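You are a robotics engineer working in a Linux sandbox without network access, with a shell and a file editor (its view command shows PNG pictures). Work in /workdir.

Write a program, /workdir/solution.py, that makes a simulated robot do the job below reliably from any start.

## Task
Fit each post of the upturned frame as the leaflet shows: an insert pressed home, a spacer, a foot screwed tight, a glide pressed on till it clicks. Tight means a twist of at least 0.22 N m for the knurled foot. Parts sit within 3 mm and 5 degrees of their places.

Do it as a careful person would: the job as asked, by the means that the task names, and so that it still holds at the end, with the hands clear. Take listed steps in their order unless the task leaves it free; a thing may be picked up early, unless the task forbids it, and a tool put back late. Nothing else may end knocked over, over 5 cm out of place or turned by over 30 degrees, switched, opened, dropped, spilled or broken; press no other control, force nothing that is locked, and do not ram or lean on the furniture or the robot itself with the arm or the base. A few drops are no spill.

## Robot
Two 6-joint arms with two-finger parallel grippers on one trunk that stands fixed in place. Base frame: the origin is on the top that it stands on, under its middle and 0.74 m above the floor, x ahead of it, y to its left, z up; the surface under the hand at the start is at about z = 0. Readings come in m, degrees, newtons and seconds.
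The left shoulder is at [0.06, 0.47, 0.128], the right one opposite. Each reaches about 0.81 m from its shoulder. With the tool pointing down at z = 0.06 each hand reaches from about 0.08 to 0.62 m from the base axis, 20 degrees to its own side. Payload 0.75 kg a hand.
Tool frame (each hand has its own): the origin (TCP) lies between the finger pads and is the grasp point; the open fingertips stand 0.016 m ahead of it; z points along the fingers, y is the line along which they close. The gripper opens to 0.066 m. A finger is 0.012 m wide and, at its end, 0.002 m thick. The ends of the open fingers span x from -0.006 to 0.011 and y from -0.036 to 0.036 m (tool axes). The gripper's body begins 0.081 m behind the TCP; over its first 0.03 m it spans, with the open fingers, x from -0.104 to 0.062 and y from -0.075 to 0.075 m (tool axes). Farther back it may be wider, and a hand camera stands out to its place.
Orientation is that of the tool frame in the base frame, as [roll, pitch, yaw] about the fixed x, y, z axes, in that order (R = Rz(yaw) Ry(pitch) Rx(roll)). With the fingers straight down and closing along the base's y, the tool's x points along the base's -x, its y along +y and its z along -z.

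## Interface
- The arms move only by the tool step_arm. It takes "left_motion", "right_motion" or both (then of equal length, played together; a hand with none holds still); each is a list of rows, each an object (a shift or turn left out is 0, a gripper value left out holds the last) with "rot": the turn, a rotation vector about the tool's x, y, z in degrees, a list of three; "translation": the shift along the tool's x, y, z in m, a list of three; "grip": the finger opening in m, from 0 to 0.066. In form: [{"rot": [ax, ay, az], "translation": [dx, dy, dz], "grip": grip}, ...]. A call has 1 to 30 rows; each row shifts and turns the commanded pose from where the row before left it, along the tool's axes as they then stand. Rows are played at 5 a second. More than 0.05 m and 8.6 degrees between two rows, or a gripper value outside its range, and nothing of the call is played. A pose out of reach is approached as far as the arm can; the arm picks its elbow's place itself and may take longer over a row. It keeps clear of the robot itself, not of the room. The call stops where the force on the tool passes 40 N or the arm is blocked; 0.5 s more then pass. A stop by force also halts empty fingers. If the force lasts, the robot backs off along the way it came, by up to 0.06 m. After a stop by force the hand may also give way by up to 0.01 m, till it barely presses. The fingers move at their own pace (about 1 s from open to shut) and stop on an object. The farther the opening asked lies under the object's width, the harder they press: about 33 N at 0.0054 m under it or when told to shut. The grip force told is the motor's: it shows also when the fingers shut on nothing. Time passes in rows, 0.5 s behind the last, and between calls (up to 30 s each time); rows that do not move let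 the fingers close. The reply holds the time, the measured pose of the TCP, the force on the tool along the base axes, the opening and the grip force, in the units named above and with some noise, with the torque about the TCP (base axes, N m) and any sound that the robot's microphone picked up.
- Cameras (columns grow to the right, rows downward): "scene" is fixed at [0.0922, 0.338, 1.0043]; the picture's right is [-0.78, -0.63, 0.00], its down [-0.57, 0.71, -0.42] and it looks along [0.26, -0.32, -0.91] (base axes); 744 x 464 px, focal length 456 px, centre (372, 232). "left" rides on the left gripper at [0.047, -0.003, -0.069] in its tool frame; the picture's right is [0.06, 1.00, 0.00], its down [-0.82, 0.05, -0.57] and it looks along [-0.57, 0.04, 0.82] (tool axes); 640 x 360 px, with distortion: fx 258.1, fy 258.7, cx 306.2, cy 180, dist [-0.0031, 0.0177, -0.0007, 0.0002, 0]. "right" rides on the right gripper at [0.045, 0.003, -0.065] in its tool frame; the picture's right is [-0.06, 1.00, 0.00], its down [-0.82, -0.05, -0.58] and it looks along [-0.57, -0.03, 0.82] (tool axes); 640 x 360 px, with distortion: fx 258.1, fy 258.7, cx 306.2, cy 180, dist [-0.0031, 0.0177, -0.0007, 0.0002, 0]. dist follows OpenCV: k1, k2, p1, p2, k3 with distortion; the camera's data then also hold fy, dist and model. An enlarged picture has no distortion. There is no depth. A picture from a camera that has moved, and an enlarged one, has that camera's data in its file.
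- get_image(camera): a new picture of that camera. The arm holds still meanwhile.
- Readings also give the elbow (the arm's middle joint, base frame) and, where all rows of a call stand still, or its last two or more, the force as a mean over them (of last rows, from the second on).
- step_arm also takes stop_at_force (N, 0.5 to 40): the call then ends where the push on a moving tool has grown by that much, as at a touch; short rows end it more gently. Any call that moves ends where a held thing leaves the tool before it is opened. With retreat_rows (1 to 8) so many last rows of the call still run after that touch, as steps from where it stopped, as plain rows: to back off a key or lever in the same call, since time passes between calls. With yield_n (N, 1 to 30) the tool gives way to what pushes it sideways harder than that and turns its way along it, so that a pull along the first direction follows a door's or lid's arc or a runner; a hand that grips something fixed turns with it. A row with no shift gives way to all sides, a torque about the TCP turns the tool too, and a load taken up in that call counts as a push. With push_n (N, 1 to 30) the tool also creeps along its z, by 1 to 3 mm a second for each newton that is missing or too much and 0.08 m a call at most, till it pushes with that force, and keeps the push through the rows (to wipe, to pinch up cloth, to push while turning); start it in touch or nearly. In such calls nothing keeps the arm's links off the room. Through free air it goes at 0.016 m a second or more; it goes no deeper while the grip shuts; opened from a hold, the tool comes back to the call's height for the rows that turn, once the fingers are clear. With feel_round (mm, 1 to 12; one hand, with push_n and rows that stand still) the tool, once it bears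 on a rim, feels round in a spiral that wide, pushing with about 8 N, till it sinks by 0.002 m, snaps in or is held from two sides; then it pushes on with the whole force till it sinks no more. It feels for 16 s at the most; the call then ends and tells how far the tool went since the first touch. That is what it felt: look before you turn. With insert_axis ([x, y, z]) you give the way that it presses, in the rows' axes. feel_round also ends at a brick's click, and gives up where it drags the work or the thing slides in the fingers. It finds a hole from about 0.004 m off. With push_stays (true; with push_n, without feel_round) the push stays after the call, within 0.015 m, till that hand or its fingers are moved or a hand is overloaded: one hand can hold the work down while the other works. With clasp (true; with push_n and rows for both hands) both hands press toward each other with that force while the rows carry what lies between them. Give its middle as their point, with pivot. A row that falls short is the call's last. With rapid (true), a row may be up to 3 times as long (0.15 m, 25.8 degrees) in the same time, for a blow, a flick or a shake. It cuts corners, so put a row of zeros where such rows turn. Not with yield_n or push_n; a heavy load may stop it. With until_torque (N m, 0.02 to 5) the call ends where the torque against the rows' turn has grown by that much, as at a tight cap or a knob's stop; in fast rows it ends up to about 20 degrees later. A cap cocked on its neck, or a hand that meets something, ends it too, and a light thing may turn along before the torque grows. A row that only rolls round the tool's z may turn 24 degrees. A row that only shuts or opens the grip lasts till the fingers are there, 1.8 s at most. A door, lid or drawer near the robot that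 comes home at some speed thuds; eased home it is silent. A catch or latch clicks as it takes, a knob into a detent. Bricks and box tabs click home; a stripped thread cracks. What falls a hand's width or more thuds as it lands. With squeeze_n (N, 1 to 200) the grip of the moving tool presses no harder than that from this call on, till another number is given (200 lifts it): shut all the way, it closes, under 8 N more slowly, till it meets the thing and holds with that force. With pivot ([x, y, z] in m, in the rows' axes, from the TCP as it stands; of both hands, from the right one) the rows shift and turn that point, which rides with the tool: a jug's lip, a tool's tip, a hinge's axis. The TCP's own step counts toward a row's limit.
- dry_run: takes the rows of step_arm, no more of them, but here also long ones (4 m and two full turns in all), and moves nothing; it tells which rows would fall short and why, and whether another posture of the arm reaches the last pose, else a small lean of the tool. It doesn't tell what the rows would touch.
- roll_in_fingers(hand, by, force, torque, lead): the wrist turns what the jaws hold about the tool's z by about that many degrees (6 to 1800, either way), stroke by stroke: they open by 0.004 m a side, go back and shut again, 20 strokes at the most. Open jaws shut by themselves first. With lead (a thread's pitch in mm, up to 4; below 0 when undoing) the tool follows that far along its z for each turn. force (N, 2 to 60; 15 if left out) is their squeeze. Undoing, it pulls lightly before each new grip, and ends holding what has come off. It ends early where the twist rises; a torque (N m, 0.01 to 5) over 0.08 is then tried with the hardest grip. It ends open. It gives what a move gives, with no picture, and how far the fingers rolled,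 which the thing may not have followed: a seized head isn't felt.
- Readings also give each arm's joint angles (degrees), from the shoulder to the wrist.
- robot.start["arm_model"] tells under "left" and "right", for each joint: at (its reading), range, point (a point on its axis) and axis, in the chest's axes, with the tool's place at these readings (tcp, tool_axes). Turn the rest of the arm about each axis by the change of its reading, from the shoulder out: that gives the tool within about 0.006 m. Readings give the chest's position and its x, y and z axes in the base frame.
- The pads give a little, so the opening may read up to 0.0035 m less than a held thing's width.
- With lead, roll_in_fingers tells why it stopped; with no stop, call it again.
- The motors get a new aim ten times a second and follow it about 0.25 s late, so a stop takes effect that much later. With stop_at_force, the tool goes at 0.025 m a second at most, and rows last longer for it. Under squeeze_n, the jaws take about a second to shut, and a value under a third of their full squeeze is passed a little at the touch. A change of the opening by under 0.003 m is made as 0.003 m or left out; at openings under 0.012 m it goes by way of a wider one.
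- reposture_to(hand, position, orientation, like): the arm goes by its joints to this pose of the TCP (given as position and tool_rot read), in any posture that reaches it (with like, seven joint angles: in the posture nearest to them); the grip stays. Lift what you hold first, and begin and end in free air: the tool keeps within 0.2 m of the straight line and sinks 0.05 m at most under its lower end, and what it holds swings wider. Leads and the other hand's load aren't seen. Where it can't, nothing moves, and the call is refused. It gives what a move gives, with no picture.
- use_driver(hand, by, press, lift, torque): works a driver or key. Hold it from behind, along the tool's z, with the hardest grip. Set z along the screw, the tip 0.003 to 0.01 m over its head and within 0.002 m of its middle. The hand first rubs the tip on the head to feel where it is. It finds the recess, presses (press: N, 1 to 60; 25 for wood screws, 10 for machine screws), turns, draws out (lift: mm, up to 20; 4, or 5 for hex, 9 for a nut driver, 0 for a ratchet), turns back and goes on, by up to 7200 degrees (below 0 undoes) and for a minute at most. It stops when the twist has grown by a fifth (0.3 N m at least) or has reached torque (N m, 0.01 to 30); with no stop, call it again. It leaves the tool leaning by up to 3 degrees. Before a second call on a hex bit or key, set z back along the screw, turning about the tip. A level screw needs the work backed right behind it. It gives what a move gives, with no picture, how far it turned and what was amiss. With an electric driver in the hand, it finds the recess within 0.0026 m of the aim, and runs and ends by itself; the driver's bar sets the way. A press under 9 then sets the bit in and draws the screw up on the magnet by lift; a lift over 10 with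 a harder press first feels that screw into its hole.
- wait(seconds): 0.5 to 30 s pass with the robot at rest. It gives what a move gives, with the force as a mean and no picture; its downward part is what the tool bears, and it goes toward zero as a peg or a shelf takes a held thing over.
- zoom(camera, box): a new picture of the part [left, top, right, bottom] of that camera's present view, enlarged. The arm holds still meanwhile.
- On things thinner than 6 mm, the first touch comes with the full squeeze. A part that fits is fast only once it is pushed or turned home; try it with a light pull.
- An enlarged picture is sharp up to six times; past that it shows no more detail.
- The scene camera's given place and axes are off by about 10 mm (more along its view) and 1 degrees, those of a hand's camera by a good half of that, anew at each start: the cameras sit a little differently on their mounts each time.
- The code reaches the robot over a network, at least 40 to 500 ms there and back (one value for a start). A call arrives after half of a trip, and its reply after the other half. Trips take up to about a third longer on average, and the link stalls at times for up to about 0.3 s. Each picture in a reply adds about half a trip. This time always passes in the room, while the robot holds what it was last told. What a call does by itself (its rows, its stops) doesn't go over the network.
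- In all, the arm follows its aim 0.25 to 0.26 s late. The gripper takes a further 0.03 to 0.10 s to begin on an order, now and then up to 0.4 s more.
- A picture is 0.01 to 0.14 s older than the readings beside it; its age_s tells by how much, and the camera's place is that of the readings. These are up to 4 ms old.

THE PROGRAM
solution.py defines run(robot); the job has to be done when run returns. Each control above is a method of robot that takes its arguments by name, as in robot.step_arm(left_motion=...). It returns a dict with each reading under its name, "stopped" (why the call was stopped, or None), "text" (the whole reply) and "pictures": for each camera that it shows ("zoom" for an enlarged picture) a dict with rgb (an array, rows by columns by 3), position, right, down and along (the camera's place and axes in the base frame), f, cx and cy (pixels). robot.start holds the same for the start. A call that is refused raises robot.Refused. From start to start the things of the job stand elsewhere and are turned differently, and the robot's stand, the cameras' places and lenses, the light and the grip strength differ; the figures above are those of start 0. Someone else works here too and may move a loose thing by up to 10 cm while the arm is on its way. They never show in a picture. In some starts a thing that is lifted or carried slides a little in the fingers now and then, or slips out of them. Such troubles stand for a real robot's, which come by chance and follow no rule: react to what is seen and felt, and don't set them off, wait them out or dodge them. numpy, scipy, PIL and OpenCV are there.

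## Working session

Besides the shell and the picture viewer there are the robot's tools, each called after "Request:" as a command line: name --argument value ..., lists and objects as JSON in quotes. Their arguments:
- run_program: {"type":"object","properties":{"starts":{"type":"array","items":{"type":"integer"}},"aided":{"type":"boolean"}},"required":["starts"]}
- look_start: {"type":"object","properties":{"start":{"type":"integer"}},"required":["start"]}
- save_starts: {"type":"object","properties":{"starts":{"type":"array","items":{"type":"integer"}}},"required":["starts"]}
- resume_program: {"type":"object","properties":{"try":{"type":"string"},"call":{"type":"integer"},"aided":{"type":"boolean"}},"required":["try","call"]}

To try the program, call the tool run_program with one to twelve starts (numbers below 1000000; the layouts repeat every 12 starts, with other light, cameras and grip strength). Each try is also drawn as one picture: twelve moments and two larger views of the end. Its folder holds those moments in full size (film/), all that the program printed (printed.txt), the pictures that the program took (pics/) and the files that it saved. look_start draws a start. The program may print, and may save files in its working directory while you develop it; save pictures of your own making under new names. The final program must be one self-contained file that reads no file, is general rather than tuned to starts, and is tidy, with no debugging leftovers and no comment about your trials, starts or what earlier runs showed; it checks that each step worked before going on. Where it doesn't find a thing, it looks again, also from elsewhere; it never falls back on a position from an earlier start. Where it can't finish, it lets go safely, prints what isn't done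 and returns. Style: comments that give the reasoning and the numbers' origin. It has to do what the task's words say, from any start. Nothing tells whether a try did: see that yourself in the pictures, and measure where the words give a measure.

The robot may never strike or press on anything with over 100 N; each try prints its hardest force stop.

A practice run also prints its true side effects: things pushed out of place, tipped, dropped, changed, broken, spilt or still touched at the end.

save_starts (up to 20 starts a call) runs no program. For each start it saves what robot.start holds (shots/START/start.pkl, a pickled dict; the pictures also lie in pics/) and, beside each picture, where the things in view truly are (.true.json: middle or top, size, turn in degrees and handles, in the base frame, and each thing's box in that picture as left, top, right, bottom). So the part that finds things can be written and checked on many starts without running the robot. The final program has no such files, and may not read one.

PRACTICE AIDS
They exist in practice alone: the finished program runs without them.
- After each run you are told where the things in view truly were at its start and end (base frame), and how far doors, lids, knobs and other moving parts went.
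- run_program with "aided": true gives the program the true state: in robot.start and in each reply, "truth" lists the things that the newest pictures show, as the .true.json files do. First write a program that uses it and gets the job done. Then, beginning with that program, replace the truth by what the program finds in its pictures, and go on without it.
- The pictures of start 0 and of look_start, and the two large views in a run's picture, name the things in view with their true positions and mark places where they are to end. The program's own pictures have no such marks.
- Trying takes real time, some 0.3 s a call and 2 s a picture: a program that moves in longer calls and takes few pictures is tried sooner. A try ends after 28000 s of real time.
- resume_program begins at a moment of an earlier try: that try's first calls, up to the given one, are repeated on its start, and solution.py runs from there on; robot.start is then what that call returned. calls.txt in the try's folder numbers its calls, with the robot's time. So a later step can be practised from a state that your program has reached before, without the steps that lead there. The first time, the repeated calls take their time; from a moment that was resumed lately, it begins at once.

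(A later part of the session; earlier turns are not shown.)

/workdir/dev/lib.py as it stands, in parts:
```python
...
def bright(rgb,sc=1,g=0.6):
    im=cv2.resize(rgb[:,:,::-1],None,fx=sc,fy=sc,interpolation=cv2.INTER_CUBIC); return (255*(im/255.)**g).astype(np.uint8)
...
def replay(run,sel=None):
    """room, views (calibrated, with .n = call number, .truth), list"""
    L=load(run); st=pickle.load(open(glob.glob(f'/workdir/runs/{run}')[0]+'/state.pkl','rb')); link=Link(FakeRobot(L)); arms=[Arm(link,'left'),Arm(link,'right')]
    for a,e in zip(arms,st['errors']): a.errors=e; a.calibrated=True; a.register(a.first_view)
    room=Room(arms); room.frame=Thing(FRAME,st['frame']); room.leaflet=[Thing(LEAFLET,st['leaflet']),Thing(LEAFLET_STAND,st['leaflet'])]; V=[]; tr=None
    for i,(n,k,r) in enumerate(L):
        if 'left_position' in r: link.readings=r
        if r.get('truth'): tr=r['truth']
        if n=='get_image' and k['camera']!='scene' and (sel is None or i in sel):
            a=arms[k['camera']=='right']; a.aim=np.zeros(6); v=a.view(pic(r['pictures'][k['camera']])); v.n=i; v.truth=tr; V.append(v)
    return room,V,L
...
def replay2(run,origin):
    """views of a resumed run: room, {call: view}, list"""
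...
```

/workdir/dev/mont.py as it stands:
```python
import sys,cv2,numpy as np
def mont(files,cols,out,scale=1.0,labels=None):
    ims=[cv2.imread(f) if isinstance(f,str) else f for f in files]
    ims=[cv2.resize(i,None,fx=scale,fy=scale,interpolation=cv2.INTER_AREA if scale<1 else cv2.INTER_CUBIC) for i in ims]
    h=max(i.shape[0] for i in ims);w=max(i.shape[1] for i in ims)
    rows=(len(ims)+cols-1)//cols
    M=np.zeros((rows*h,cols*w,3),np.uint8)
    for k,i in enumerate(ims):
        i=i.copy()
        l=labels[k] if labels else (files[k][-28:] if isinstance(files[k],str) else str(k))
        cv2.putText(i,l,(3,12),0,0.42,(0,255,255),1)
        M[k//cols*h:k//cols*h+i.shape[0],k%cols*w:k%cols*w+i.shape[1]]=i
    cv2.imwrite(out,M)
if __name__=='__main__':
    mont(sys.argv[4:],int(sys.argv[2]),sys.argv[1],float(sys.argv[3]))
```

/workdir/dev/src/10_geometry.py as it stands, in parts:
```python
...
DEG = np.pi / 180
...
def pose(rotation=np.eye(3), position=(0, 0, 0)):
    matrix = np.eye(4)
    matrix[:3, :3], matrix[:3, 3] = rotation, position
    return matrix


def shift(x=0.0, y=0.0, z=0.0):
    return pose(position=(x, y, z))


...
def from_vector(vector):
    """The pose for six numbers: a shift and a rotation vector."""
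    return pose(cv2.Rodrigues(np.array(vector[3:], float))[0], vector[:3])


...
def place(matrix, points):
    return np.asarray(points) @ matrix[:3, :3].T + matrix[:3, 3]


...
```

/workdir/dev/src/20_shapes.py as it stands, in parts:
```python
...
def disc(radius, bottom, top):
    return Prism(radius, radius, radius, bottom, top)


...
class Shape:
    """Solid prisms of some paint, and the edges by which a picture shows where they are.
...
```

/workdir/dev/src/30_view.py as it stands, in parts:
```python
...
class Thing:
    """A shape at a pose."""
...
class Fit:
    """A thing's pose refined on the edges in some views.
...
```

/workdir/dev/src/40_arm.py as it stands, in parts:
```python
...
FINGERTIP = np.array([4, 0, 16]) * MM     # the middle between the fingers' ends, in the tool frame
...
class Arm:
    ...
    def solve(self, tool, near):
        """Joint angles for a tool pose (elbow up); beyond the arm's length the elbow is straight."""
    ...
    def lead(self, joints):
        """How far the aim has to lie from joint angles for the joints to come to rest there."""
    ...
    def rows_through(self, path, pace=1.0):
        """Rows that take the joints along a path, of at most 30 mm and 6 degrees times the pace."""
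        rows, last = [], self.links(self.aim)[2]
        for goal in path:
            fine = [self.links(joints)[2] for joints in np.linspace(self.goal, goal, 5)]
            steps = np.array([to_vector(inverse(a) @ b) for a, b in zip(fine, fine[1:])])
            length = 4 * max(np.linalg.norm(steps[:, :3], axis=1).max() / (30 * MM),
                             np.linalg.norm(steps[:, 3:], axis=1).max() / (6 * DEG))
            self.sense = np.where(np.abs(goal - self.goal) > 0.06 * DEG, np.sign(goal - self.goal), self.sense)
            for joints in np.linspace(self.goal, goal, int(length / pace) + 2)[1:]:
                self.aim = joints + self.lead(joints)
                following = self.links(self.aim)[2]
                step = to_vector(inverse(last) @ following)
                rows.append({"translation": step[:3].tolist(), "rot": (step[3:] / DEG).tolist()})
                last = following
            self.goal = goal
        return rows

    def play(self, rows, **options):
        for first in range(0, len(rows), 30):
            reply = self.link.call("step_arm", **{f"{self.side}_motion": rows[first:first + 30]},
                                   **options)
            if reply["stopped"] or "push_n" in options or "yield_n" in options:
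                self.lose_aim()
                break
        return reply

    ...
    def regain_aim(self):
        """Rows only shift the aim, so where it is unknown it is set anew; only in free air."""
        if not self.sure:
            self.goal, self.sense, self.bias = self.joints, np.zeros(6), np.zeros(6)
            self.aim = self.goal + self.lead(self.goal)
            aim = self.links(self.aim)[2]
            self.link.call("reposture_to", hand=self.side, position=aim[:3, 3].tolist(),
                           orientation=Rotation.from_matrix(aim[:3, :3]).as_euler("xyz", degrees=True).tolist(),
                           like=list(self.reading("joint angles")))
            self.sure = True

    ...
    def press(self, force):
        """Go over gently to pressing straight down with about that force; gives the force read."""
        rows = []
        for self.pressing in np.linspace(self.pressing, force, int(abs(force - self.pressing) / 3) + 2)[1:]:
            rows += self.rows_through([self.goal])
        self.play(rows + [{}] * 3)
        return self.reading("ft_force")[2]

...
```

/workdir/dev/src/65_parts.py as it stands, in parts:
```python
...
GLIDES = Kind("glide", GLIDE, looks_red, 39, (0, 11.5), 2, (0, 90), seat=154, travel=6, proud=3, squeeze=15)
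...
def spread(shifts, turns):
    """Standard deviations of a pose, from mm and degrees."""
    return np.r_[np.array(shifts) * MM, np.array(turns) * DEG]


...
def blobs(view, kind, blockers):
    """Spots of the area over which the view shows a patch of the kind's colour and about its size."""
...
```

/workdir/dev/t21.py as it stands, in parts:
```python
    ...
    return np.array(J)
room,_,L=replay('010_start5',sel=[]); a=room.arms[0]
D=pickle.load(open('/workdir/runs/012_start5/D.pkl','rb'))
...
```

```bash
            self.frame_in_doubt = False
        for arm in self.arms:
            if arm.load:
                self.set_down(hand_over(self.room, arm.load) if lean(arm.load.hold) < 120 * DEG else arm.load)

    def fit_all(self, kind):
        # Each post takes up to three steps (ferry, put on, fasten); the rest are for setbacks.
        troubled = False
        for _ in range(24):
            posts = [post for post in self.posts if not post.has(kind)]
            if not posts:
                return
            try:
                if troubled:
                    self.recover()
                troubled = False
                self.step(kind, posts)
                CK(self) #D
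            except Trouble as trouble:
                print(f"Setback: {trouble}.")
                P('TROUBLE',self.link.robot.n,trouble) #D
                troubled = True
        raise Trouble(f"too many setbacks with the {kind.name}")

    def work(self):
        self.survey.explore()
        for kind in KINDS:
            find_parts(self.room, kind, self.survey.views, self.survey.views, 4)
        P(self.link.robot.n,'survey',len(self.survey.views),''.join(p.kind.name[0] for p in self.room.loose)); CK(self); ST0(self) #D
        for kind in KINDS:
            self.fit_all(kind)

    frame_in_doubt = False


def back_off(arm):
    """Take a hand that is down among things straight up."""
    arm.pressing = 0
    tool = arm.tool_at(arm.goal)
    if tool[2, 3] < 0.22:
        arm.go(shift(z=40 * MM) @ tool, pace=0.3)
E
python - <<'E'
p='src/10_geometry.py'; s=open(p).read()
s=s.replace("from scipy.optimize import least_squares","from scipy.optimize import least_squares, linear_sum_assignment")
open(p,'w').write(s)
p='src/50_room.py'; s=open(p).read()
s=s.replace('''        self.loose, self.fitted = [], []
''','''        self.loose, self.fitted = [], []
        # Tool poses at which a grasp has failed, and the place where a part last went missing.
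        self.balked, self.lost_at = [], None
''')
open(p,'w').write(s)
p='src/60_survey.py'; s=open(p).read()
s=s.replace("        self.misses = misses\n","")
s=s.replace("frame, misses = calibrate(arm, [(view, inverse(view.pose) @ fit.pose, fit.information)\n                                for","frame, _ = calibrate(arm, [(view, inverse(view.pose) @ fit.pose, fit.information)\n                                   for")
s=s.replace("cells, blockers = level(0), self.room.tall_things()","cells = level(0)")
s+='''
    def find_frame_again(self):
        """Where the frame stands now that it may have been moved."""
        frame = self.room.frame.pose
        wanted = np.exp(-np.linalg.norm(AREA[:, :2] - frame[:2, 3], axis=1) / 0.1)
        self.room.unexplored.append(block(frame[0, 3] + np.array([-0.28, 0.28]), frame[1, 3] + np.array([-0.28, 0.28]), 0.17))
        try:
            for _ in range(6):
                view = self.look_at_most_of(wanted, [arm for arm in self.room.arms if not arm.load])
                fit = sight_frame(view, frame) or find_frame([view])[1]
                if fit:
                    seen = shift(*fit.pose[:2, 3]) @ turn_z(heading(fit.pose[:, 0]))
                    seen = Fit([view], Thing(FRAME, seen), spread((10, 10, 1), (0.3, 0.3, 3)), windows=(12, 8, 4, 2.5, 1.5))
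                    if seen.quality > 0.6:
                        # Of its two like ends, each post is taken to be the one nearer its old place.
                        yaw = heading(frame[:, 0])
                        return shift(*seen.pose[:2, 3]) @ turn_z(yaw + wrap(heading(seen.pose[:, 0]) - yaw, np.pi))
        finally:
            self.room.unexplored.pop()
        raise Trouble("the frame was not found again")

    def search(self, kind):
        """Look for a part: first where one went missing, then everywhere."""
        room, fresh = self.room, []
        wanted = np.full(len(AREA), 0.02)
        if room.lost_at is not None:
            wanted += np.exp(-np.linalg.norm(AREA[:, :2] - room.lost_at[:2], axis=1) / 0.08)
        for _ in range(12):
            fresh.append(self.look_at_most_of(wanted, room.arms))
            find_parts(room, kind, fresh[-1:], fresh, 4)
            if any(part.kind is kind for part in room.loose):
                return
        raise Trouble(f"no {kind.name} was found")

    def free_spots(self, arms):
        """Spots that the views show to be bare, those nearest to the arms first."""
        room, spots = self.room, level(0, AREA[:, :2])
        gaps = np.min([thing.gap(spots + 20 * MM * UP) for thing in room.robot + room.unexplored + room.tall_things() + room.loose], axis=0)
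        inside = np.abs(place(inverse(room.frame.pose), spots)[:, :2]) < (0.15, 0.1)
        spots = spots[(gaps > 55 * MM) & ~inside.all(axis=1) & (spots[:, 0] > 0.1)]
        # An arm is at its most exact about 0.35 m from its shoulder.
        strain = np.max([np.abs(np.linalg.norm(spots[:, :2] - arm.shoulder[:2], axis=1) - 0.35) for arm in arms], axis=0)
        for spot in spots[np.argsort(strain)][:120]:
            views = nearest_views(self.views, FEET, spot, room.tall_things())
            if views and np.median([clutter(view, spot, room.tall_things()) for view in views]) < TIDY:
                yield spot
'''
s=s.replace('''def likely_places(''','''TIDY = 0.02    # specks in the wood make up less than this share of a spot


def clutter(view, spot, blockers):
    """The share of the table within 35 mm of a spot that shows edges or is not of its wood."""
    offsets = np.array([(x, y, 0) for x in range(-35, 36, 2) for y in range(-35, 36, 2) if np.hypot(x, y) < 35])
    points = spot + offsets * MM
    # Points just beside a blocker would count its edges, so those are left out as well.
    seen = np.all([view.shows(points + aside * 8 * MM, blockers) for aside in np.vstack([np.eye(3)[:2], -np.eye(3)[:2]])], axis=0)
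    pixels = view.project(points[seen])
    odd = (sample(woodenness(view), pixels) < 0.5) | (np.linalg.norm(sample(view.edge_field(), pixels), axis=1) > 0.15)
    return odd.mean() if seen.mean() > 0.3 else 1.0


def likely_places(''')
open(p,'w').write(s)
p='rec.py'; s=open(p).read()
s=s.replace("posts=[[k.name for k in p.kinds] for p in job.posts],","posts=[[k.name for k in p.kinds] for p in job.posts],proud=[p.proud for p in job.posts],")
s=s.replace("    job.update_frame(room.frame.pose)\n    return job","    for p,x in zip(job.posts,ck.get('proud',[0]*4)): p.proud=x\n    job.update_frame(room.frame.pose)\n    return job")
s+='''def ST0(job): pickle.dump(dict(errors=[a.errors for a in job.arms],frame=job.room.frame.pose,leaflet=job.room.leaflet[0].pose),open('state.pkl','wb'))
'''
open(p,'w').write(s)
E
cat > e11.py <<'E'
def run(robot):
    robot=Rec(robot)
    try:
        job=RESUME(robot,'012_start5',308)
        job.posts[2].kinds.pop(); job.posts[2].proud=.001; job.update_frame(job.room.frame.pose)
        try: job.push_with_fingertips(SPACERS,job.posts[2]) if 0 else None
        except Trouble as t: P(t)
        job.posts[2].kinds.append(SPACERS); job.posts[2].proud=.001
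        job.push_with_fingertips(SPACERS,job.posts[2])
        for kind in KINDS: job.fit_all(kind)
    except Exception: P(traceback.format_exc())
    P('end',robot.n,time.time()-robot.t0,time.process_time())
E
python build.py e11.py; python - <<'E'
import pickle
with open('/workdir/runs/012_start5/ck.pkl','rb') as f:
    c=pickle.load(f); print(c['n'],c['posts'],[k for k,_ in c['loose']])
E
```

```text
308 [['insert', 'spacer', 'foot'], ['insert', 'spacer'], ['insert', 'spacer'], ['insert', 'spacer']] ['foot', 'foot', 'foot', 'glide', 'glide', 'glide', 'glide']
```

Request:
resume_program --try "012_start5" --call 308 --aided true

```text
start 5: the program ran to its end; ended at 2499 s after 872 calls; force stops 0; side effects: none; picture: runs/013_start5/film.png
truly, at the start (base frame, m): upturned stool frame middle [0.332, 0.12, 0.06], turned -90.0 degrees; brass spacer middle [0.33, 0.371, 0.006], turned -10.0 degrees; brass spacer middle [0.472, 0.087, 0.006], turned -166.0 degrees; brass spacer middle [0.395, 0.38, 0.006], turned 64.0 degrees; brass spacer middle [0.222, 0.435, 0.006], turned 99.0 degrees; push-in insert middle [0.469, 0.427, 0.015], turned 177.0 degrees; knurled foot middle [0.139, 0.172, 0.02], turned -178.0 degrees; rubber glide middle [0.477, -0.131, 0.006], turned 125.0 degrees; push-in insert middle [0.313, 0.47, 0.015], turned -120.0 degrees; knurled foot middle [0.117, -0.21, 0.023], turned 83.0 degrees; rubber glide middle [0.472, -0.04, 0.006], turned 146.0 degrees; push-in insert middle [0.254, 0.346, 0.015], turned 7.0 degrees; knurled foot middle [0.326, -0.103, 0.02], turned -122.0 degrees; rubber glide middle [0.559, -0.151, 0.006], turned 84.0 degrees; push-in insert middle [0.195, 0.27, 0.015], turned -173.0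 degrees; knurled foot middle [0.217, -0.183, 0.024], turned -93.0 degrees
truly, at the end (base frame, m): upturned stool frame middle [0.331, 0.117, 0.06], turned -90.0 degrees; brass spacer middle [0.405, -0.007, 0.132], turned -39.0 degrees; brass spacer middle [0.256, -0.007, 0.132], turned 22.0 degrees; push-in insert middle [0.255, 0.242, 0.115], turned 90.0 degrees; knurled foot middle [0.255, 0.242, 0.14], turned -147.0 degrees; rubber glide middle [0.155, -0.039, 0.006], turned 155.0 degrees; push-in insert middle [0.256, -0.008, 0.115], turned -90.0 degrees; knurled foot middle [0.256, -0.008, 0.14], turned -170.0 degrees; rubber glide middle [0.431, -0.249, 0.006], turned -106.0 degrees; push-in insert middle [0.406, -0.008, 0.115], turned 0.0 degrees; knurled foot middle [0.406, -0.008, 0.14], turned -132.0 degrees; rubber glide middle [0.328, -0.214, 0.006], turned 111.0 degrees; push-in insert middle [0.405, 0.242, 0.115], turned -180.0 degrees; rubber glide middle [0.398, -0.144, 0.006], turned 176.0 degrees; long tube middle [0.365, -0.3, 0.013], turned 0.0 degrees; long tube middle [0.365, -0.36, 0.013], turned 0.0 degrees
Setback: the right hand met something 7 mm too early.
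Setback: the foot is no longer where it was.
Setback: the right hand met something 6 mm too early.
Setback: the right hand met something 7 mm too early.
```

```bash
cd /workdir && cat runs/013_start5/out.txt | cut -c1-260 | head -150
```

```text
  post 312 0.91 116 [ 0.1  0.6 -0.2 -0.1  0.   0. ]
   press 12 [2.4, -0.7, 9.8] [-1.8  2.6 -0.4]
    ! 318 snap None
   press 22 [4.6, -6.3, 19.6] [-1.5  3.7 -1. ]
 choose [[2, 1, 1], [9, 11, 10], [15, 20, 13]] [0, 5, 0]
 take 325 foot right [ 330. -101.   28.] 20 5 1.73 [-0.6 -0.5 -0.4] 0.2
  gripped 0.0405 27.5
  load 333 0.77 175 True [ 0.8  0.2 -1.   0.2 -0.1 -0.2]
  post 333 0.92 144 [-0.4 -0.2  0.2 -0.1  0.1 -0.1]
TROUBLE 337 the right hand met something 7 mm too early
  load 340 0.84 176 True [-0.1  0.  -0.  -0.1 -0.3  0. ]
  spot [ 335. -175.] 4 0.0
  stood [-0.5  0.4  0.1] 0.1
 choose [[1, 1, 1], [11, 10, 9], [20, 13, 21]] [0, 5, 0]
 take 352 foot right [ 334. -175.   28.] 20 5 1.77 [ 0.7  0.  -0.2] 0.2
  gripped 0.0405 27.9
  load 361 0.81 177 True [-0.4  0.2 -1.3 -0.  -0.4  0. ]
  post 361 0.9 106 [ 0.2  0.2  0.2 -0.1  0.  -0.1]
  over 368 [ 0.1 -0.5 16.8]
  in [-0.2 -0.8  5.2] [2.5, 4.5, 0.7]
  down [-0.2 -0.9  5.2] [0.7, 0.4, 4.7]
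  post 375 0.92 160 [-0.4 -0.3  0.3  0.  -0.1  0.2]
  top 0.87 True [-0.1 -0.   0.1 -0.1  0.   0. ] [('frame', [0.331, 0.119, 0.06], 0, -89.0), ('spacer', [0.407, -0.005, 0.132], 0, -39.0), ('insert', [0.407, -0.005, 0.115], 0, 0.0), ('foot', [0.407, -0.005, 0.146], 0, -121.0)]
CK 375
  post 378 0.92 149 [ 0.   0.1 -0.3  0.   0.  -0.1]
 screw right 24 10 27
   at [-1.2  0.2 -0.2]
  gripped 0.0405 28.2
   stroke 384 90 90 [ 0.6 -0.5 -0.5] [-3.5, -5.9, -0.7] [0.28, 0.05, 0.06]
   at [-0.8  0.6  0.4]
  gripped 0.0405 27.9
   stroke 388 90 180 [ 1.  -0.4  0.1] [-2.0, -4.3, 0.1] [-0.04, 0.03, 0.07]
   at [-1.8  1.1  0.8]
  gripped 0.0405 28.0
   stroke 392 90 271 [ 1.5 -0.3  0.4] [-2.5, -2.8, -0.5] [0.1, 0.04, 0.09]
   at [-0.8  0.2  0.3]
  gripped 0.0405 28.0
   stroke 396 90 361 [ 0.7 -0.3 -0.4] [-3.1, -5.6, -1.2] [0.04, -0.02, 0.07]
   at [-2.3  0.6  0.1]
  gripped 0.0405 27.8
   stroke 400 90 451 [ 0.9 -0.3 -0.3] [-1.5, -3.2, -0.6] [-0.02, -0.07, 0.05]
   at [-1.8 -0.1 -0.3]
  gripped 0.0405 27.2
   stroke 404 90 541 [ 0.8 -0.5  0.3] [-0.5, -2.1, 0.4] [-0.18, -0.08, 0.07]
   at [-1.8 -0.1  0.2]
  gripped 0.0405 27.7
   stroke 408 90 631 [ 0.1 -0.6 -0.4] [-2.5, -4.4, 0.2] [-0.09, -0.12, 0.07]
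   at [-2.3  0.3  0.3]
  gripped 0.0405 27.8
   stroke 412 90 721 [ 0.5 -0.5 -0.1] [-1.5, -3.2, 0.6] [-0.1, -0.12, 0.04]
   at [-2.5  0.1 -1.6]
  gripped 0.0405 28.4
   stroke 416 90 811 [ 0.  -0.4 -2.2] [-2.2, -4.3, -0.8] [-0.01, -0.03, 0.1]
   at [-3.4  0.3 -0.1]
  gripped 0.0405 27.3
   stroke 420 90 901 [-0.3 -0.7 -0.4] [-1.1, -3.1, 0.3] [-0.19, -0.1, 0.07]
   at [-3.1 -0.4 -0.8]
  gripped 0.0405 27.9
   stroke 424 90 990 [-0.7 -1.  -1.1] [-0.5, -3.2, -1.7] [-0.18, 0.05, 0.09]
   at [-2.4  0.7 -0.7]
  gripped 0.0405 28.0
   stroke 428 90 1080 [ 0.5 -1.  -0.8] [-0.1, -2.4, -0.8] [-0.27, 0.02, 0.05]
   at [-3.3  0.6  0.6]
  gripped 0.0405 28.1
   stroke 432 90 1170 [ 0.4 -1.   0. ] [0.1, -1.6, -0.1] [-0.3, -0.06, 0.07]
   at [-2.5  1.  -0.2]
  gripped 0.0405 27.8
   stroke 436 90 1260 [ 2.  -0.7  0.1] [0.7, -1.6, 0.3] [-0.17, -0.17, 0.07]
   at [-2.5 -0.1  0.4]
  gripped 0.0405 28.3
   stroke 441 90 1350 [-0.1 -1.   0.3] [-1.4, -3.1, -0.4] [-0.19, -0.14, 0.06]
   at [-2.7 -0.9 -1. ]
  gripped 0.0405 28.0
    ! 446 None stopped in row 19 (right hand): the torque grew by the amount asked; the commanded pose is now the measured one
   stroke 446 79 1429 [-1.2 -0.7 -1.1] [0.1, 0.3, 1.6] [-0.03, 0.13, 0.0]
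   at [-0.7  0.5  2.1]
  gripped 0.0405 27.8
    ! 451 None stopped in row 3 (right hand): the torque grew by the amount asked; the commanded pose is now the measured one
   stroke 451 2 1431 [-3.6  2.8  1.7] [-2.5, 0.1, -3.8] [0.01, -0.02, -0.48]
  post 457 0.93 144 [-0.7  0.7 -0.2  0.  -0.  -0.2]
  top 0.88 True [-0.2 -0.   0.1 -0.1  0.2  0. ] [('frame', [0.331, 0.119, 0.06], 0, -90.0), ('spacer', [0.406, -0.006, 0.132], 0, -39.0), ('insert', [0.407, -0.006, 0.115], 0, 0.0), ('foot', [0.407, -0.006, 0.14], 0, -132.0)]
CK 457
 choose [[1, 1], [20, 13]] [0, 0]
 take 462 foot left [ 221. -182.   30.] 30 6 1.54 [-0.3  0.6 -1.5] 0.5
  gripped 0.0405 28.1
  load 470 0.76 153 True [-0.5 -1.  -2.3 -0.1 -0.9 -0. ]
  post 470 0.91 210 [ 1.2  0.3 -1.  -0.   0.   0. ]
  over 473 [-0.7 -0.1 20.9]
  in [ 0.8 -0.2 11.5] [0.2, -0.5, -0.2]
  down [ 0.3 -0.4  6.9] [-5.6, 3.3, 9.5]
  post 480 0.87 235 [-0.5  0.2  0.5  0.   0.1 -0. ]
  top 0.78 True [-0.  -0.1  0.2 -1.2  0.7 -0. ] [('frame', [0.331, 0.119, 0.06], 0, -90.0), ('spacer', [0.404, 0.245, 0.132], 0, -120.0), ('insert', [0.405, 0.244, 0.115], 0, -180.0), ('foot', [0.405, 0.244, 0.146], 0, -48.0)]
CK 480
  post 483 0.73 205 [ 0.1 -0.3  0.1 -0.1  0.1 -0.1]
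 screw left 0 19 11
   at [-0.8  0.1 -1.9]
  gripped 0.0405 27.8
   stroke 492 179 179 [ 1.7  2.7 -2.4] [2.6, -0.2, 0.5] [-0.06, -0.33, 0.08]
   at [ 0.9 -0.6 -2.2]
  gripped 0.0405 27.9
   stroke 498 179 359 [ 1.3  2.6 -2.8] [2.5, -1.3, -0.3] [0.0, -0.16, 0.11]
   at [ 1.3 -0.5 -1.8]
  gripped 0.0405 27.7
   stroke 504 180 539 [ 1.1  2.  -2.6] [-0.5, 1.7, -0.5] [-0.28, -0.53, 0.11]
   at [ 1.8 -0.3 -1.8]
  gripped 0.0405 27.7
   stroke 510 180 718 [ 0.8  1.2 -2.6] [-3.1, 1.1, 0.2] [-0.31, -0.47, 0.1]
   at [ 2.9 -0.4 -1.7]
  gripped 0.0405 27.9
   stroke 516 180 898 [ 0.7  0.9 -2.4] [-0.9, 2.0, 0.7] [-0.21, -0.52, 0.11]
   at [ 2.7 -0.  -1.8]
  gripped 0.0405 28.3
   stroke 522 180 1078 [ 1.2  1.2 -2.9] [-0.8, -0.4, 0.0] [-0.05, -0.24, 0.1]
   at [ 4.3  0.4 -2. ]
  gripped 0.0405 27.7
   stroke 528 180 1258 [ 1.   0.1 -3.3] [-2.0, 1.7, 0.6] [-0.1, -0.36, 0.09]
   at [ 4.2 -0.4 -1.7]
  gripped 0.0405 28.0
   stroke 534 180 1438 [ 1.6  0.3 -2.3] [-3.0, 0.9, 0.5] [-0.29, -0.47, 0.12]
   at [ 5.6 -0.4 -2.4]
  gripped 0.0405 28.0
    ! 539 None stopped in row 9 (left hand): the torque grew by the amount asked; the commanded pose is now the measured one
   stroke 539 12 1450 [ 3.   1.2 -2.9] [0.7, 0.3, -0.1] [-0.05, 0.0, -0.02]
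   at [ 0.1 -0.1 -3. ]
  gripped 0.0405 27.6
    ! 544 None stopped in row 3 (left hand): the torque grew by the amount asked; the commanded pose is now the measured one
   stroke 544 2 1451 [ 0.9 -1.  -2.7] [1.2, -0.3, 1.5] [0.11, 0.29, -0.42]
  post 550 0.81 174 [-0.5 -1.1  0.4 -0.   0.1 -0.2]
  top 0.79 True [-0.   0.  -0.3  0.1  0.   0. ] [('frame', [0.331, 0.119, 0.06], 0, -90.0), ('spacer', [0.406, 0.244, 0.132], 0, -121.0), ('insert', [0.406, 0.244, 0.115], 0, -180.0), ('foot', [0.406, 0.244, 0.14], 0, -59.0)]
CK 550
 choose [[1]] [0]
TROUBLE 554 the foot is no longer where it was
 choose [[50, 52]] [0]
 take 561 foot right [ 107. -274.   12.] 180 0 1.97 [-0.3  0.2 -0.2] 179.1
  gripped 0.0403 28.2
  load 571 0.71 181 True [ 0.5  0.1 -2.3  0.4  1.2 -0.1]
  meet 572 7 0.72 True [-2.1 -0.2  2.4 -0.9  1.1  0. ] [ 41.  21.  85. 102.  53.  79.] [ -32.   17.   90. -102.   59.    4.]
  gripped 0.0405 28.1
  load 580 0.78 153 True [-1.  -1.  -1.6  0.1 -0.7  0. ]
  load 582 0.7 155 True [-0.1 -0.1  0.2  0.1 -0.   0. ]
  post 582 0.75 277 [ 1.1 -0.2 -0.5 -0.1 -0.1 -0. ]
  over 589 [-1.2  0.4 19.5]
  in [-0.8  0.   8.5] [2.2, -6.3, 0.9]
  down [-0.9  0.   6.1] [1.6, -4.1, 2.7]
  post 596 0.8 294 [-0.8  0.5  0.1 -0.1 -0.1  0. ]
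  top 0.9 True [-0.1  0.2 -0.3  0.1 -0.1 -0. ] [('frame', [0.331, 0.119, 0.06], 0, -90.0), ('insert', [0.257, -0.006, 0.115], 0, -90.0), ('foot', [0.257, -0.006, 0.146], 0, -168.0)]
CK 596
  post 600 0.83 521 [-0.9 -0.6  0.  -0.1 -0.   0.1]
 screw right 0 19 11
   at [ 2.1 -1.6 -3.1]
```

```bash
cd /workdir && cat runs/013_start5/out.txt | cut -c1-200 | tail -n +151 | grep -v "^   at\|gripped 0.0405" | head -110
```

```text
   stroke 609 180 180 [-2.2  1.1 -3.7] [2.8, 6.2, -0.6] [0.05, 0.08, 0.05]
   stroke 615 180 359 [-2.   0.7 -3.6] [0.0, 2.6, 0.0] [0.12, -0.04, 0.03]
   stroke 621 180 539 [-1.7  0.9 -4.2] [2.4, 5.6, 0.0] [0.24, -0.05, 0.05]
   stroke 627 180 718 [-1.9  0.6 -3.4] [1.8, 7.9, 0.8] [-0.02, 0.09, 0.02]
   stroke 633 180 898 [-2.9  1.1 -3.2] [3.4, 12.0, 1.0] [-0.5, 0.22, 0.04]
   stroke 639 179 1077 [-3.6  1.1 -2.2] [1.9, 8.5, 0.1] [-0.16, -0.07, 0.04]
   stroke 645 179 1256 [-3.7  0.9 -2.9] [3.6, 12.2, -0.3] [-0.3, 0.08, 0.05]
   stroke 651 179 1435 [-4.5  0.3 -2.3] [4.0, 12.3, 0.4] [-0.39, 0.26, 0.26]
    ! 656 None stopped in row 4 (right hand): the torque grew by the amount asked; the commanded pose is now the measured one
   stroke 656 4 1439 [ 2.6 -4.2 -1.3] [-0.1, 1.5, -0.5] [-0.07, 0.1, -0.02]
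    ! 661 None stopped in row 3 (right hand): the torque grew by the amount asked; the commanded pose is now the measured one
   stroke 661 2 1441 [ 1.4 -3.3  0.3] [-1.5, -1.0, -0.3] [0.16, -0.02, -0.45]
  post 667 0.82 524 [-0.9  0.4  0.4 -0.1 -0.1 -0. ]
  top 0.92 True [ 0.1  0.  -0.2  0.  -0.2 -0. ] [('frame', [0.331, 0.117, 0.06], 0, -90.0), ('insert', [0.256, -0.008, 0.115], 0, -90.0), ('foot', [0.256, -0.008, 0.14], 0, -170.0)]
CK 667
 choose [[51, 56, 50, 59], [1, 14, 1, 18], [9, 14, 9, 18], [51, 56, 50, 59]] [0, 0, 5, 0]
 take 670 glide right [ 564. -146.    5.] 30 6 1.96 [-0.9 -0.8 -2.1] 0.4
  gripped 0.0345 12.5
  load 678 0.97 91 True [-4.1 -0.6  5.3 -0.5 -6.4  0.2]
  post 678 0.95 161 [-1.1  0.5 -0.2  0.2  0.  -0.2]
  load 680 0.99 91 True [-0.  -0.   0.1 -0.2 -0.3  0.2]
  post 680 0.97 135 [ 0.2 -0.3 -0.1  0.2  0.   0. ]
TROUBLE 682 the right hand met something 6 mm too early
  load 685 0.98 102 True [ 2.   0.9 -7.8  0.3  8.3 -0.2]
  spot [ 335. -210.] 5 0.0
  stood [ 0.7  1.4 -1.6] 0.9
 choose [[51, 50, 59, 51], [1, 1, 18, 1], [9, 9, 18, 9], [51, 50, 59, 51]] [0, 0, 5, 0]
 take 695 glide right [ 507. -221.    5.] 20 4 1.94 [-1.2 -0.9 -1.5] 0.4
  gripped 0.0343 12.8
  load 703 0.91 91 True [-3.4 -0.6  4.8 -0.6 -9.5  0.2]
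  post 703 0.96 116 [ 0.3 -0.2 -0.1  0.1  0.   0.1]
  load 705 0.96 90 True [ 0.  -0.2  0.1 -1.4 -0.1  0.5]
  spot [ 405. -140.] 3 0.0
  stood [-2.8 -2.4 -2. ] 0.3
CK 713
 choose [[51, 59, 51, 50], [1, 18, 1, 1], [9, 18, 9, 9], [51, 59, 51, 50]] [0, 0, 5, 0]
 take 716 glide right [ 336. -208.    4.] 20 4 1.96 [ 0.1 -0.2 -0.1] 0.5
  gripped 0.0343 12.7
  load 723 0.91 93 True [ -2.6  -0.6   4.4  -0.5 -10.9   0.1]
  post 723 0.97 127 [ 0.   0.1 -0.4  0.1 -0.  -0. ]
  load 725 0.89 93 True [ 0.  -0.2 -0.  -1.1 -0.   0.3]
  spot [ 335. -210.] 2 0.0
  stood [-3.  -0.8 -1.1] 0.1
CK 732
 choose [[51, 59, 50, 50], [1, 18, 1, 1], [9, 18, 9, 9], [51, 59, 50, 50]] [0, 0, 5, 0]
 take 735 glide right [475. -36.   5.] 20 9 1.99 [-1.2 -1.  -1.6] 0.3
  gripped 0.0348 12.2
  load 743 0.58 99 True [-0.1 -0.7 -1.7  0.1 11.4  0.1]
  post 743 0.83 124 [ 0.3  0.2 -0.9  0.2 -0.1  0.2]
  load 745 0.6 90 True [  1.2   0.1  -0.6  -0.1 -13.6  -0. ]
  spot [ 440. -245.] 2 0.0
  stood [-0.3  0.1 -2.2] 0.2
CK 752
 choose [[51, 50, 50, 50], [1, 1, 1, 1], [9, 9, 9, 9], [51, 50, 50, 50]] [0, 0, 5, 0]
 take 755 glide right [ 482. -128.    6.] 20 5 1.94 [-1.4 -0.9 -2.9] 0.6
  gripped 0.0343 12.2
  load 763 0.83 93 True [ -2.4  -0.7   3.6  -0.4 -10.4   0.1]
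  post 763 0.94 118 [-0.4  0.  -0.5  0.2  0.1 -0.1]
  load 765 0.91 93 True [-0.  -0.2  0.3 -1.5 -0.1  0.5]
  spot [160. -35.] 3 0.0
  stood [-2.6 -4.1 -1.4] 0.2
CK 773
 choose [[50, 50, 50, 2], [1, 1, 1, 2], [9, 9, 9, 9], [50, 50, 50, 2]] [0, 0, 5, 0]
 take 776 glide right [ 402. -142.    4.] 20 4 1.94 [ 0.1 -0.  -0.1] 0.3
  gripped 0.0345 13.2
  load 784 0.93 89 True [-4.2 -0.7  4.  -0.8 -9.7  0.2]
  post 784 0.95 125 [ 0.3  0.  -1.4  0.2  0.1 -0. ]
  load 786 0.96 90 True [ 0.1 -0.2 -0.1 -1.6  0.1  0.6]
  spot [ 405. -140.] 3 0.0
  stood [-4.5 -3.5 -1.8] 0.2
CK 794
 choose [[50, 50, 2, 50], [1, 1, 2, 1], [9, 9, 9, 9], [50, 50, 2, 50]] [0, 0, 5, 0]
 take 797 glide right [ 400. -143.    4.] 20 4 1.94 [ 0.5 -0.  -0.1] 0.4
  gripped 0.035 11.1
  load 805 0.89 92 True [ -2.5  -0.7   4.8  -0.7 -10.9   0.2]
  post 805 0.96 120 [-0.3 -0.3 -0.4  0.2  0.   0. ]
  load 807 0.91 91 True [-0.  -0.2  0.1 -1.1 -0.   0.3]
  spot [ 405. -140.] 2 0.0
  stood [-2.2 -0.9 -2.2] 0.2
CK 815
 choose [[50, 50, 2, 50], [1, 1, 2, 1], [9, 9, 9, 9], [50, 50, 2, 50]] [0, 0, 5, 0]
 take 818 glide right [ 403. -141.    4.] 20 4 1.95 [0.9 0.  0. ] 0.7
  gripped 0.034 13.3
  load 826 0.93 94 True [ -1.5  -0.7   4.8  -0.4 -12.    0.1]
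  post 826 0.95 131 [-0.1  0.  -1.2  0.2  0.1 -0.1]
  load 828 0.91 93 True [-0.  -0.2  0.2 -1.   0.   0.2]
  spot [ 405. -140.] 2 0.0
  stood [-4.3 -2.  -1.4] 0.1
CK 836
 choose [[50, 50, 2, 50], [1, 1, 2, 1], [9, 9, 9, 9], [50, 50, 2, 50]] [0, 0, 5, 0]
 take 839 glide right [ 401. -142.    4.] 20 4 1.94 [ 0.4 -0.2 -0.7] 0.3
  gripped 0.035 12.6
  load 847 0.95 86 True [ -3.7  -0.6   4.6  -0.5 -10.    0.2]
  post 847 0.98 124 [ 0.4  0.  -0.4  0.1 -0.   0.1]
  load 849 0.95 85 True [ 0.  -0.2  0.  -1.2  0.   0.4]
  spot [ 405. -140.] 2 0.0
  stood [-4.2 -1.2 -2. ] 0.2
CK 857
 choose [[50, 50, 2, 50], [1, 1, 2, 1], [9, 9, 9, 9], [50, 50, 2, 50]] [0, 0, 5, 0]
 take 860 glide right [ 401. -141.    4.] 20 4 1.94 [-0.2  0.1  0. ] 0.2
  gripped 0.0348 10.9
  load 869 0.96 94 True [ -2.8  -0.4   5.8   0.  -12.3  -0. ]
  post 869 0.95 132 [-1.1  0.6 -1.2  0.3  0.3 -0. ]
  load 871 0.96 94 True [-0.  -0.1 -0.1 -0.4  0.7  0.1]
  spot [ 405. -140.] 2 0.0
  stood [-3.9 -2.9 -1.6] 0.2
CK 880
 choose [[50, 50, 2, 50], [1, 1, 2, 1], [9, 9, 9, 9], [50, 50, 2, 50]] [0, 0, 5, 0]
 take 883 glide right [ 401. -143.    4.] 20 4 1.93 [ 0.6  0.3 -0.4] 0.5
  gripped 0.0348 13.3
```

View /workdir/runs/013_start5/film.png

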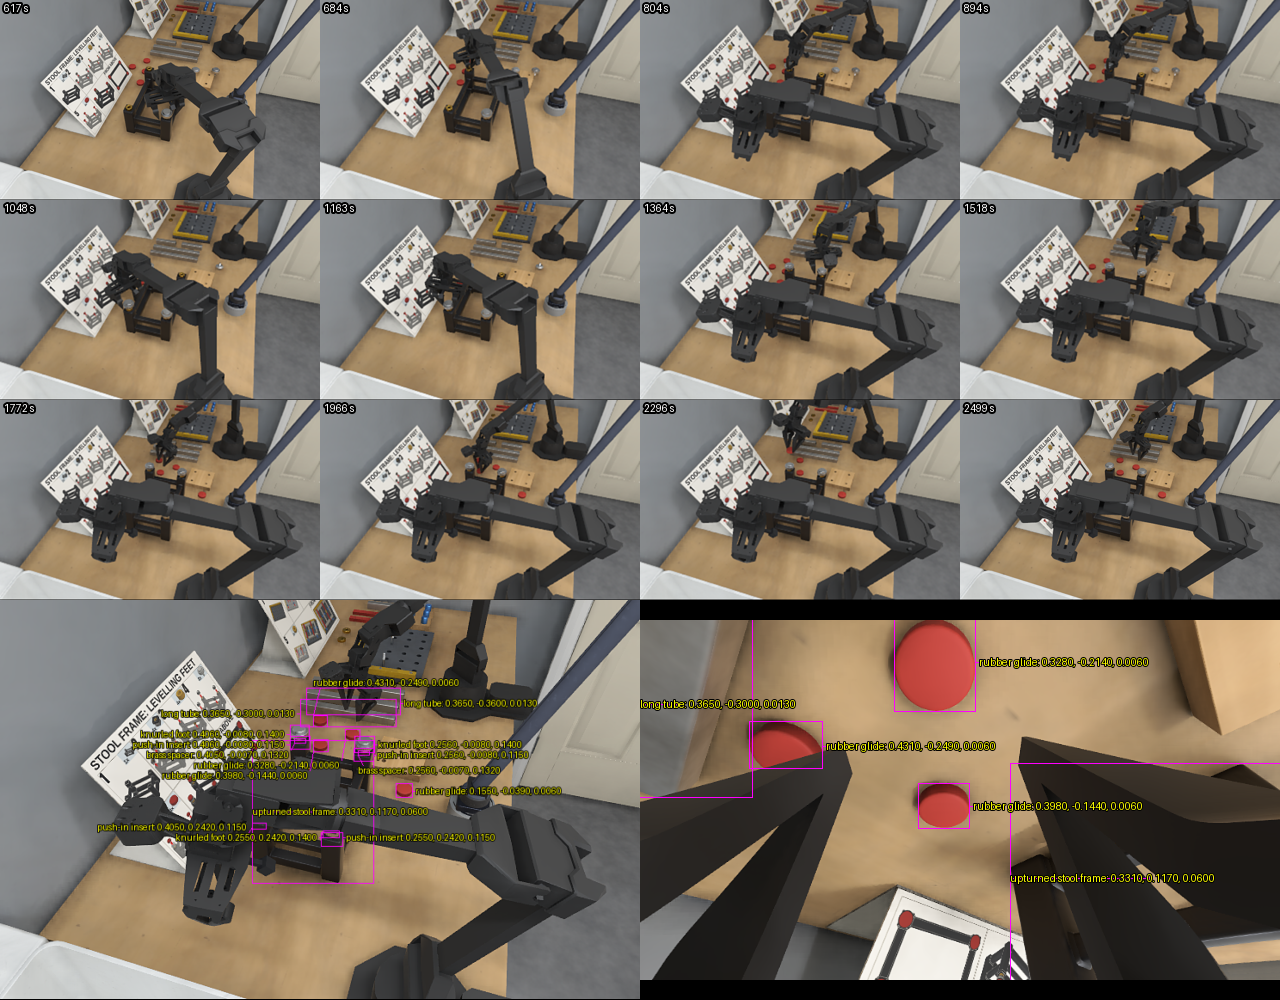

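```bash
cd /workdir/dev && cat > t22.py <<'E'
from lib import *
room,V,L=replay2('013_start5','010_start5'); print(list(V)[20:40])
ims=[bright(V[n].rgb[20:300,170:450],2,.8) for n in (670,678,695,703,735,743)]
mont(ims,3,'a.png')
for n in (678,703,743): print([t for t in V[n].truth if 'glide' in t['name'] and t['centre'][2]>.05])
E
python t22.py
```

```text
[580, 582, 596, 600, 667, 670, 678, 680, 685, 692, 695, 703, 705, 713, 716, 723, 725, 732, 735, 743]
[{'name': 'rubber glide', 'centre': [0.398, -0.024, 0.218], 'size': [0.039, 0.039, 0.012], 'yaw': 114.0, 'tilt': 1, 'foot_top_z': [0.211, 0.224]}]
[{'name': 'rubber glide', 'centre': [0.401, -0.012, 0.229], 'size': [0.039, 0.039, 0.012], 'yaw': 180.0, 'tilt': 0, 'foot_top_z': [0.223, 0.236]}]
[{'name': 'rubber glide', 'centre': [0.388, -0.04, 0.219], 'size': [0.039, 0.039, 0.012], 'yaw': 100.0, 'tilt': 0, 'foot_top_z': [0.213, 0.225]}]
```

View /workdir/dev/a.png

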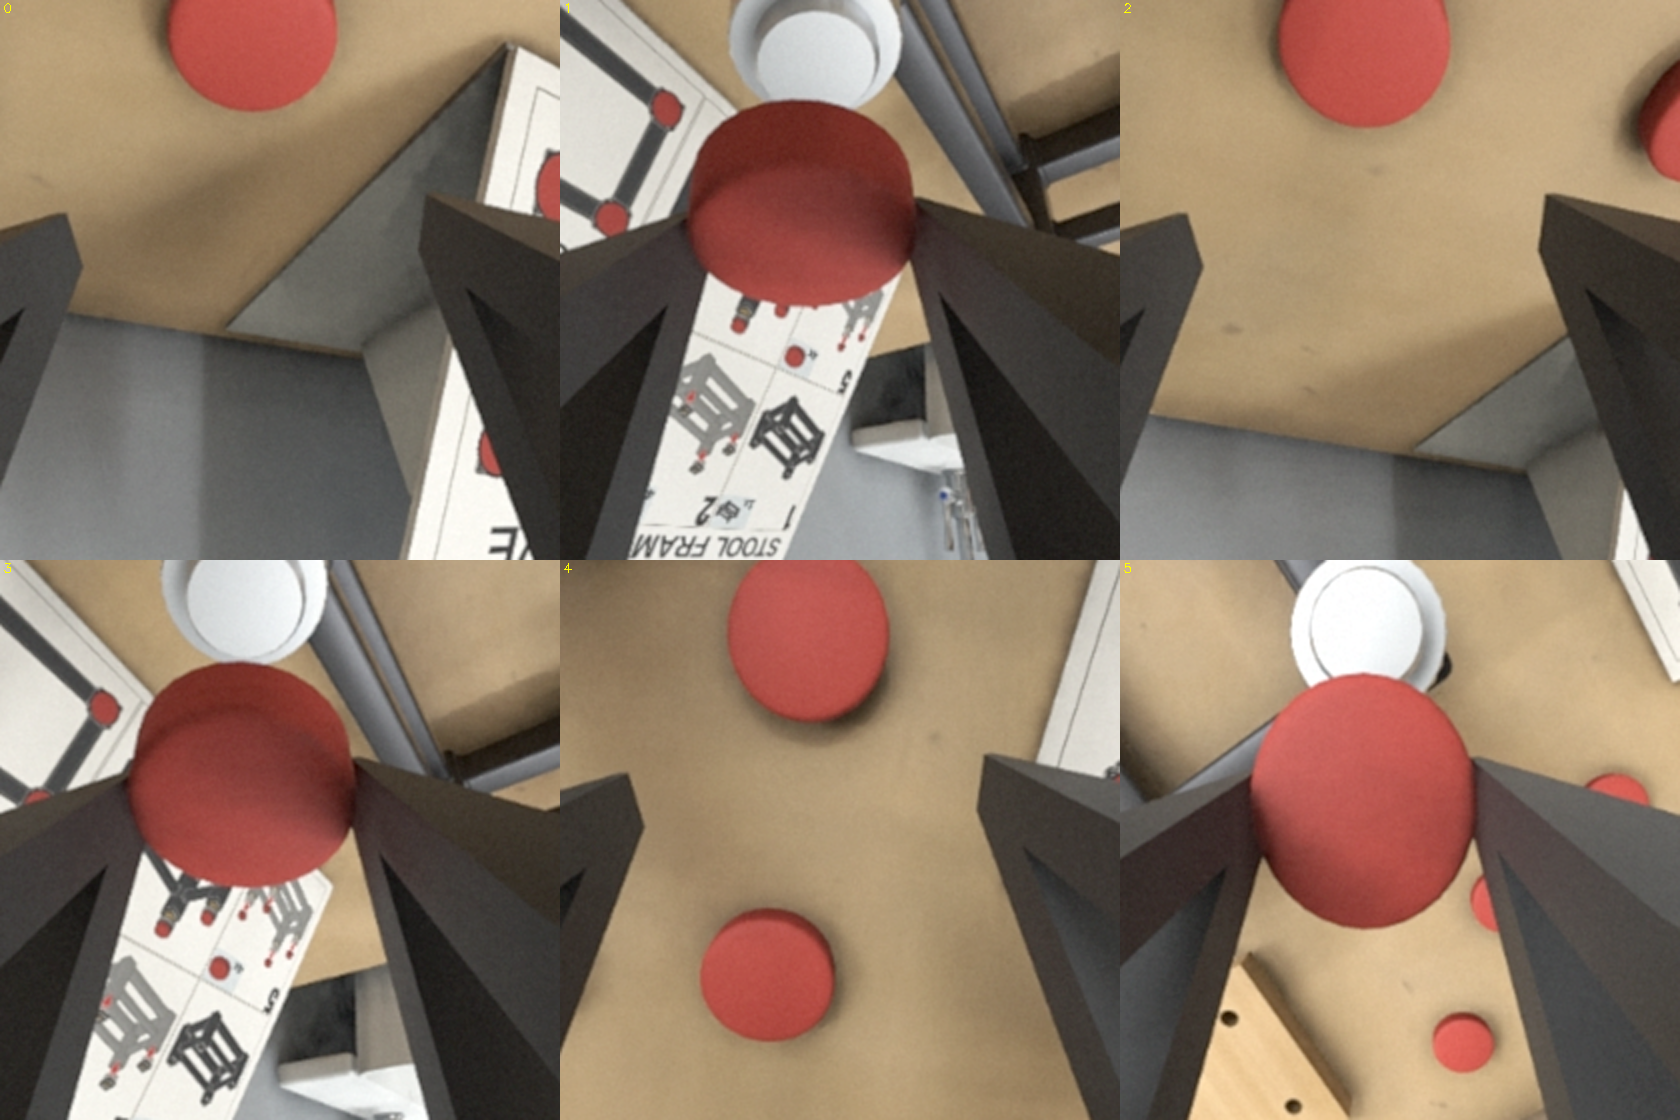

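```bash
cd /workdir/dev
cat > t23.py <<'E'
from lib import *
room,V,L=replay2('013_start5','010_start5'); a=room.arms[1]; link=a.link; T=None
for i,(n,k,r) in enumerate(L):
    if n=='reposture_to' and k['hand']=='right': T=pose(Rotation.from_euler('xyz',k['orientation'],degrees=True).as_matrix(),k['position'])
    if n=='step_arm' and 'right_motion' in k and T is not None:
        for row in k['right_motion']: T=T@from_vector(np.r_[row.get('translation',[0,0,0]),np.array(row.get('rot',[0,0,0]))*DEG])
        if 334<=i+308<=337 or 362<=i+308<=368:
            link.readings=r; a.aim=a.solve(T,np.zeros(6)); q=a.joints
            print(i+308,len(k['right_motion']),(q/DEG).round(2),((a.aim-q-a.lead(q))/DEG).round(2),(place(a.tool,FINGERTIP)*1e3).round(1),r['right_ft_force'])
def shape(r,rt,h1,h): return Shape([disc(r,0,h1),disc(rt,h1,h)],'red')
for s in ((19.4,19.4,11,11.5),(19.4,18.3,10.5,12),(19.3,18.5,10.8,12),(19.2,18.2,10.5,12),(19,18,10.5,12)):
    out=[]
    for n in (670,695,735,755,776,692,713,732):
        v=V[n]; sp=min(blobs(v,GLIDES,[]),key=lambda p:np.linalg.norm(p-v.eye))
        f=Fit([v],Thing(shape(*s),shift(*sp[:2])),spread((4,4,4),(.3,.3,1)),windows=(8,5,3,2,1.5)); out.append((round(f.quality,2),round(f.pose[2,3]*1e3,1)))
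    print(s,np.array(out).T.tolist())
E
python t23.py
```

```text
334 4 [54.07 46.16 36.46 -3.75 79.49  2.18] [-0.5   0.59  0.3   0.28 -0.03  0.06] [409.2  -0.6 174.4] [1.6, 0.5, 0.4]
335 4 [53.89 46.15 39.66 -3.61 76.89  2.15] [-0.32 -0.42 -0.54  0.12  0.5   0.17] [410.   -1.8 157.1] [4.1, 4.7, 0.6]
336 5 [53.78 46.22 38.62 -3.41 77.44  1.77] [-0.29 -0.54 -0.25 -0.05  0.43  0.45] [411.1  -1.  162.4] [2.7, 4.6, 0.8]
337 5 [53.74 46.14 37.3  -3.93 78.48  2.16] [-0.24 -0.57  1.16  0.18 -0.58  0.27] [413.2  -2.1 170.5] [2.6, 2.1, 0.2]
362 4 [ 51.65  46.2   36.09   1.63  80.05 -14.43] [ 0.69  1.04 -0.32 -0.11  0.22  0.09] [413.6  -5.  175.8] [0.2, 0.0, 0.0]
363 4 [ 51.81  46.18  38.39   1.67  77.99 -14.46] [ 0.53 -0.   -0.19 -0.13  0.2   0.01] [412.6  -3.6 163.7] [2.2, 3.6, 0.9]
364 5 [ 52.22  46.65  37.16   1.5   78.63 -14.11] [ 0.38 -0.17  0.56  0.01 -0.23 -0.1 ] [410.8  -0.1 166. ] [1.5, 1.8, 0.3]
365 4 [ 52.24  46.73  37.51   1.65  78.54 -14.23] [-0.16 -0.34  0.72  0.12 -0.44 -0.01] [409.7  -0.1 163.1] [1.8, 3.0, 1.6]
366 5 [ 52.22  46.71  37.79   1.67  78.28 -13.98] [-0.23 -0.47  0.67  0.08 -0.4  -0.19] [409.9  -0.2 161.7] [2.1, 2.4, 0.5]
367 5 [ 52.2   46.76  37.32   1.54  78.35 -14.24] [-0.29 -0.66  1.14  0.02 -0.49 -0.07] [411.2   0.3 164.1] [2.2, 3.0, 0.6]
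368 4 [ 52.06  46.66  38.23   1.69  78.   -14.16] [-0.2  -0.74  0.6   0.09 -0.21 -0.08] [410.9  -1.5 159.8] [2.3, 5.1, -0.1]
(19.4, 19.4, 11, 11.5) [[0.98, 0.98, 1.0, 0.97, 0.96, 0.98, 0.97, 0.96], [-2.8, -1.9, -2.3, -3.2, -2.4, -1.6, -2.0, -1.1]]
(19.4, 18.3, 10.5, 12) [[0.97, 0.95, 0.85, 0.94, 0.95, 0.97, 0.93, 0.94], [-1.7, -1.1, -1.6, -2.1, -1.6, -0.4, -1.1, 0.0]]
(19.3, 18.5, 10.8, 12) [[0.96, 0.93, 0.93, 0.95, 0.94, 0.97, 0.92, 0.93], [-1.5, -0.7, -0.7, -2.0, -1.2, -0.3, -0.7, 0.5]]
(19.2, 18.2, 10.5, 12) [[0.96, 0.94, 0.89, 0.95, 0.93, 0.97, 0.93, 0.94], [-0.7, 0.2, -0.1, -1.0, -0.2, 0.7, 0.3, 1.4]]
(19, 18, 10.5, 12) [[0.96, 0.96, 0.87, 0.94, 0.93, 0.97, 0.93, 0.93], [0.3, 1.4, 1.2, 0.2, 0.9, 1.8, 1.6, 2.8]]
```

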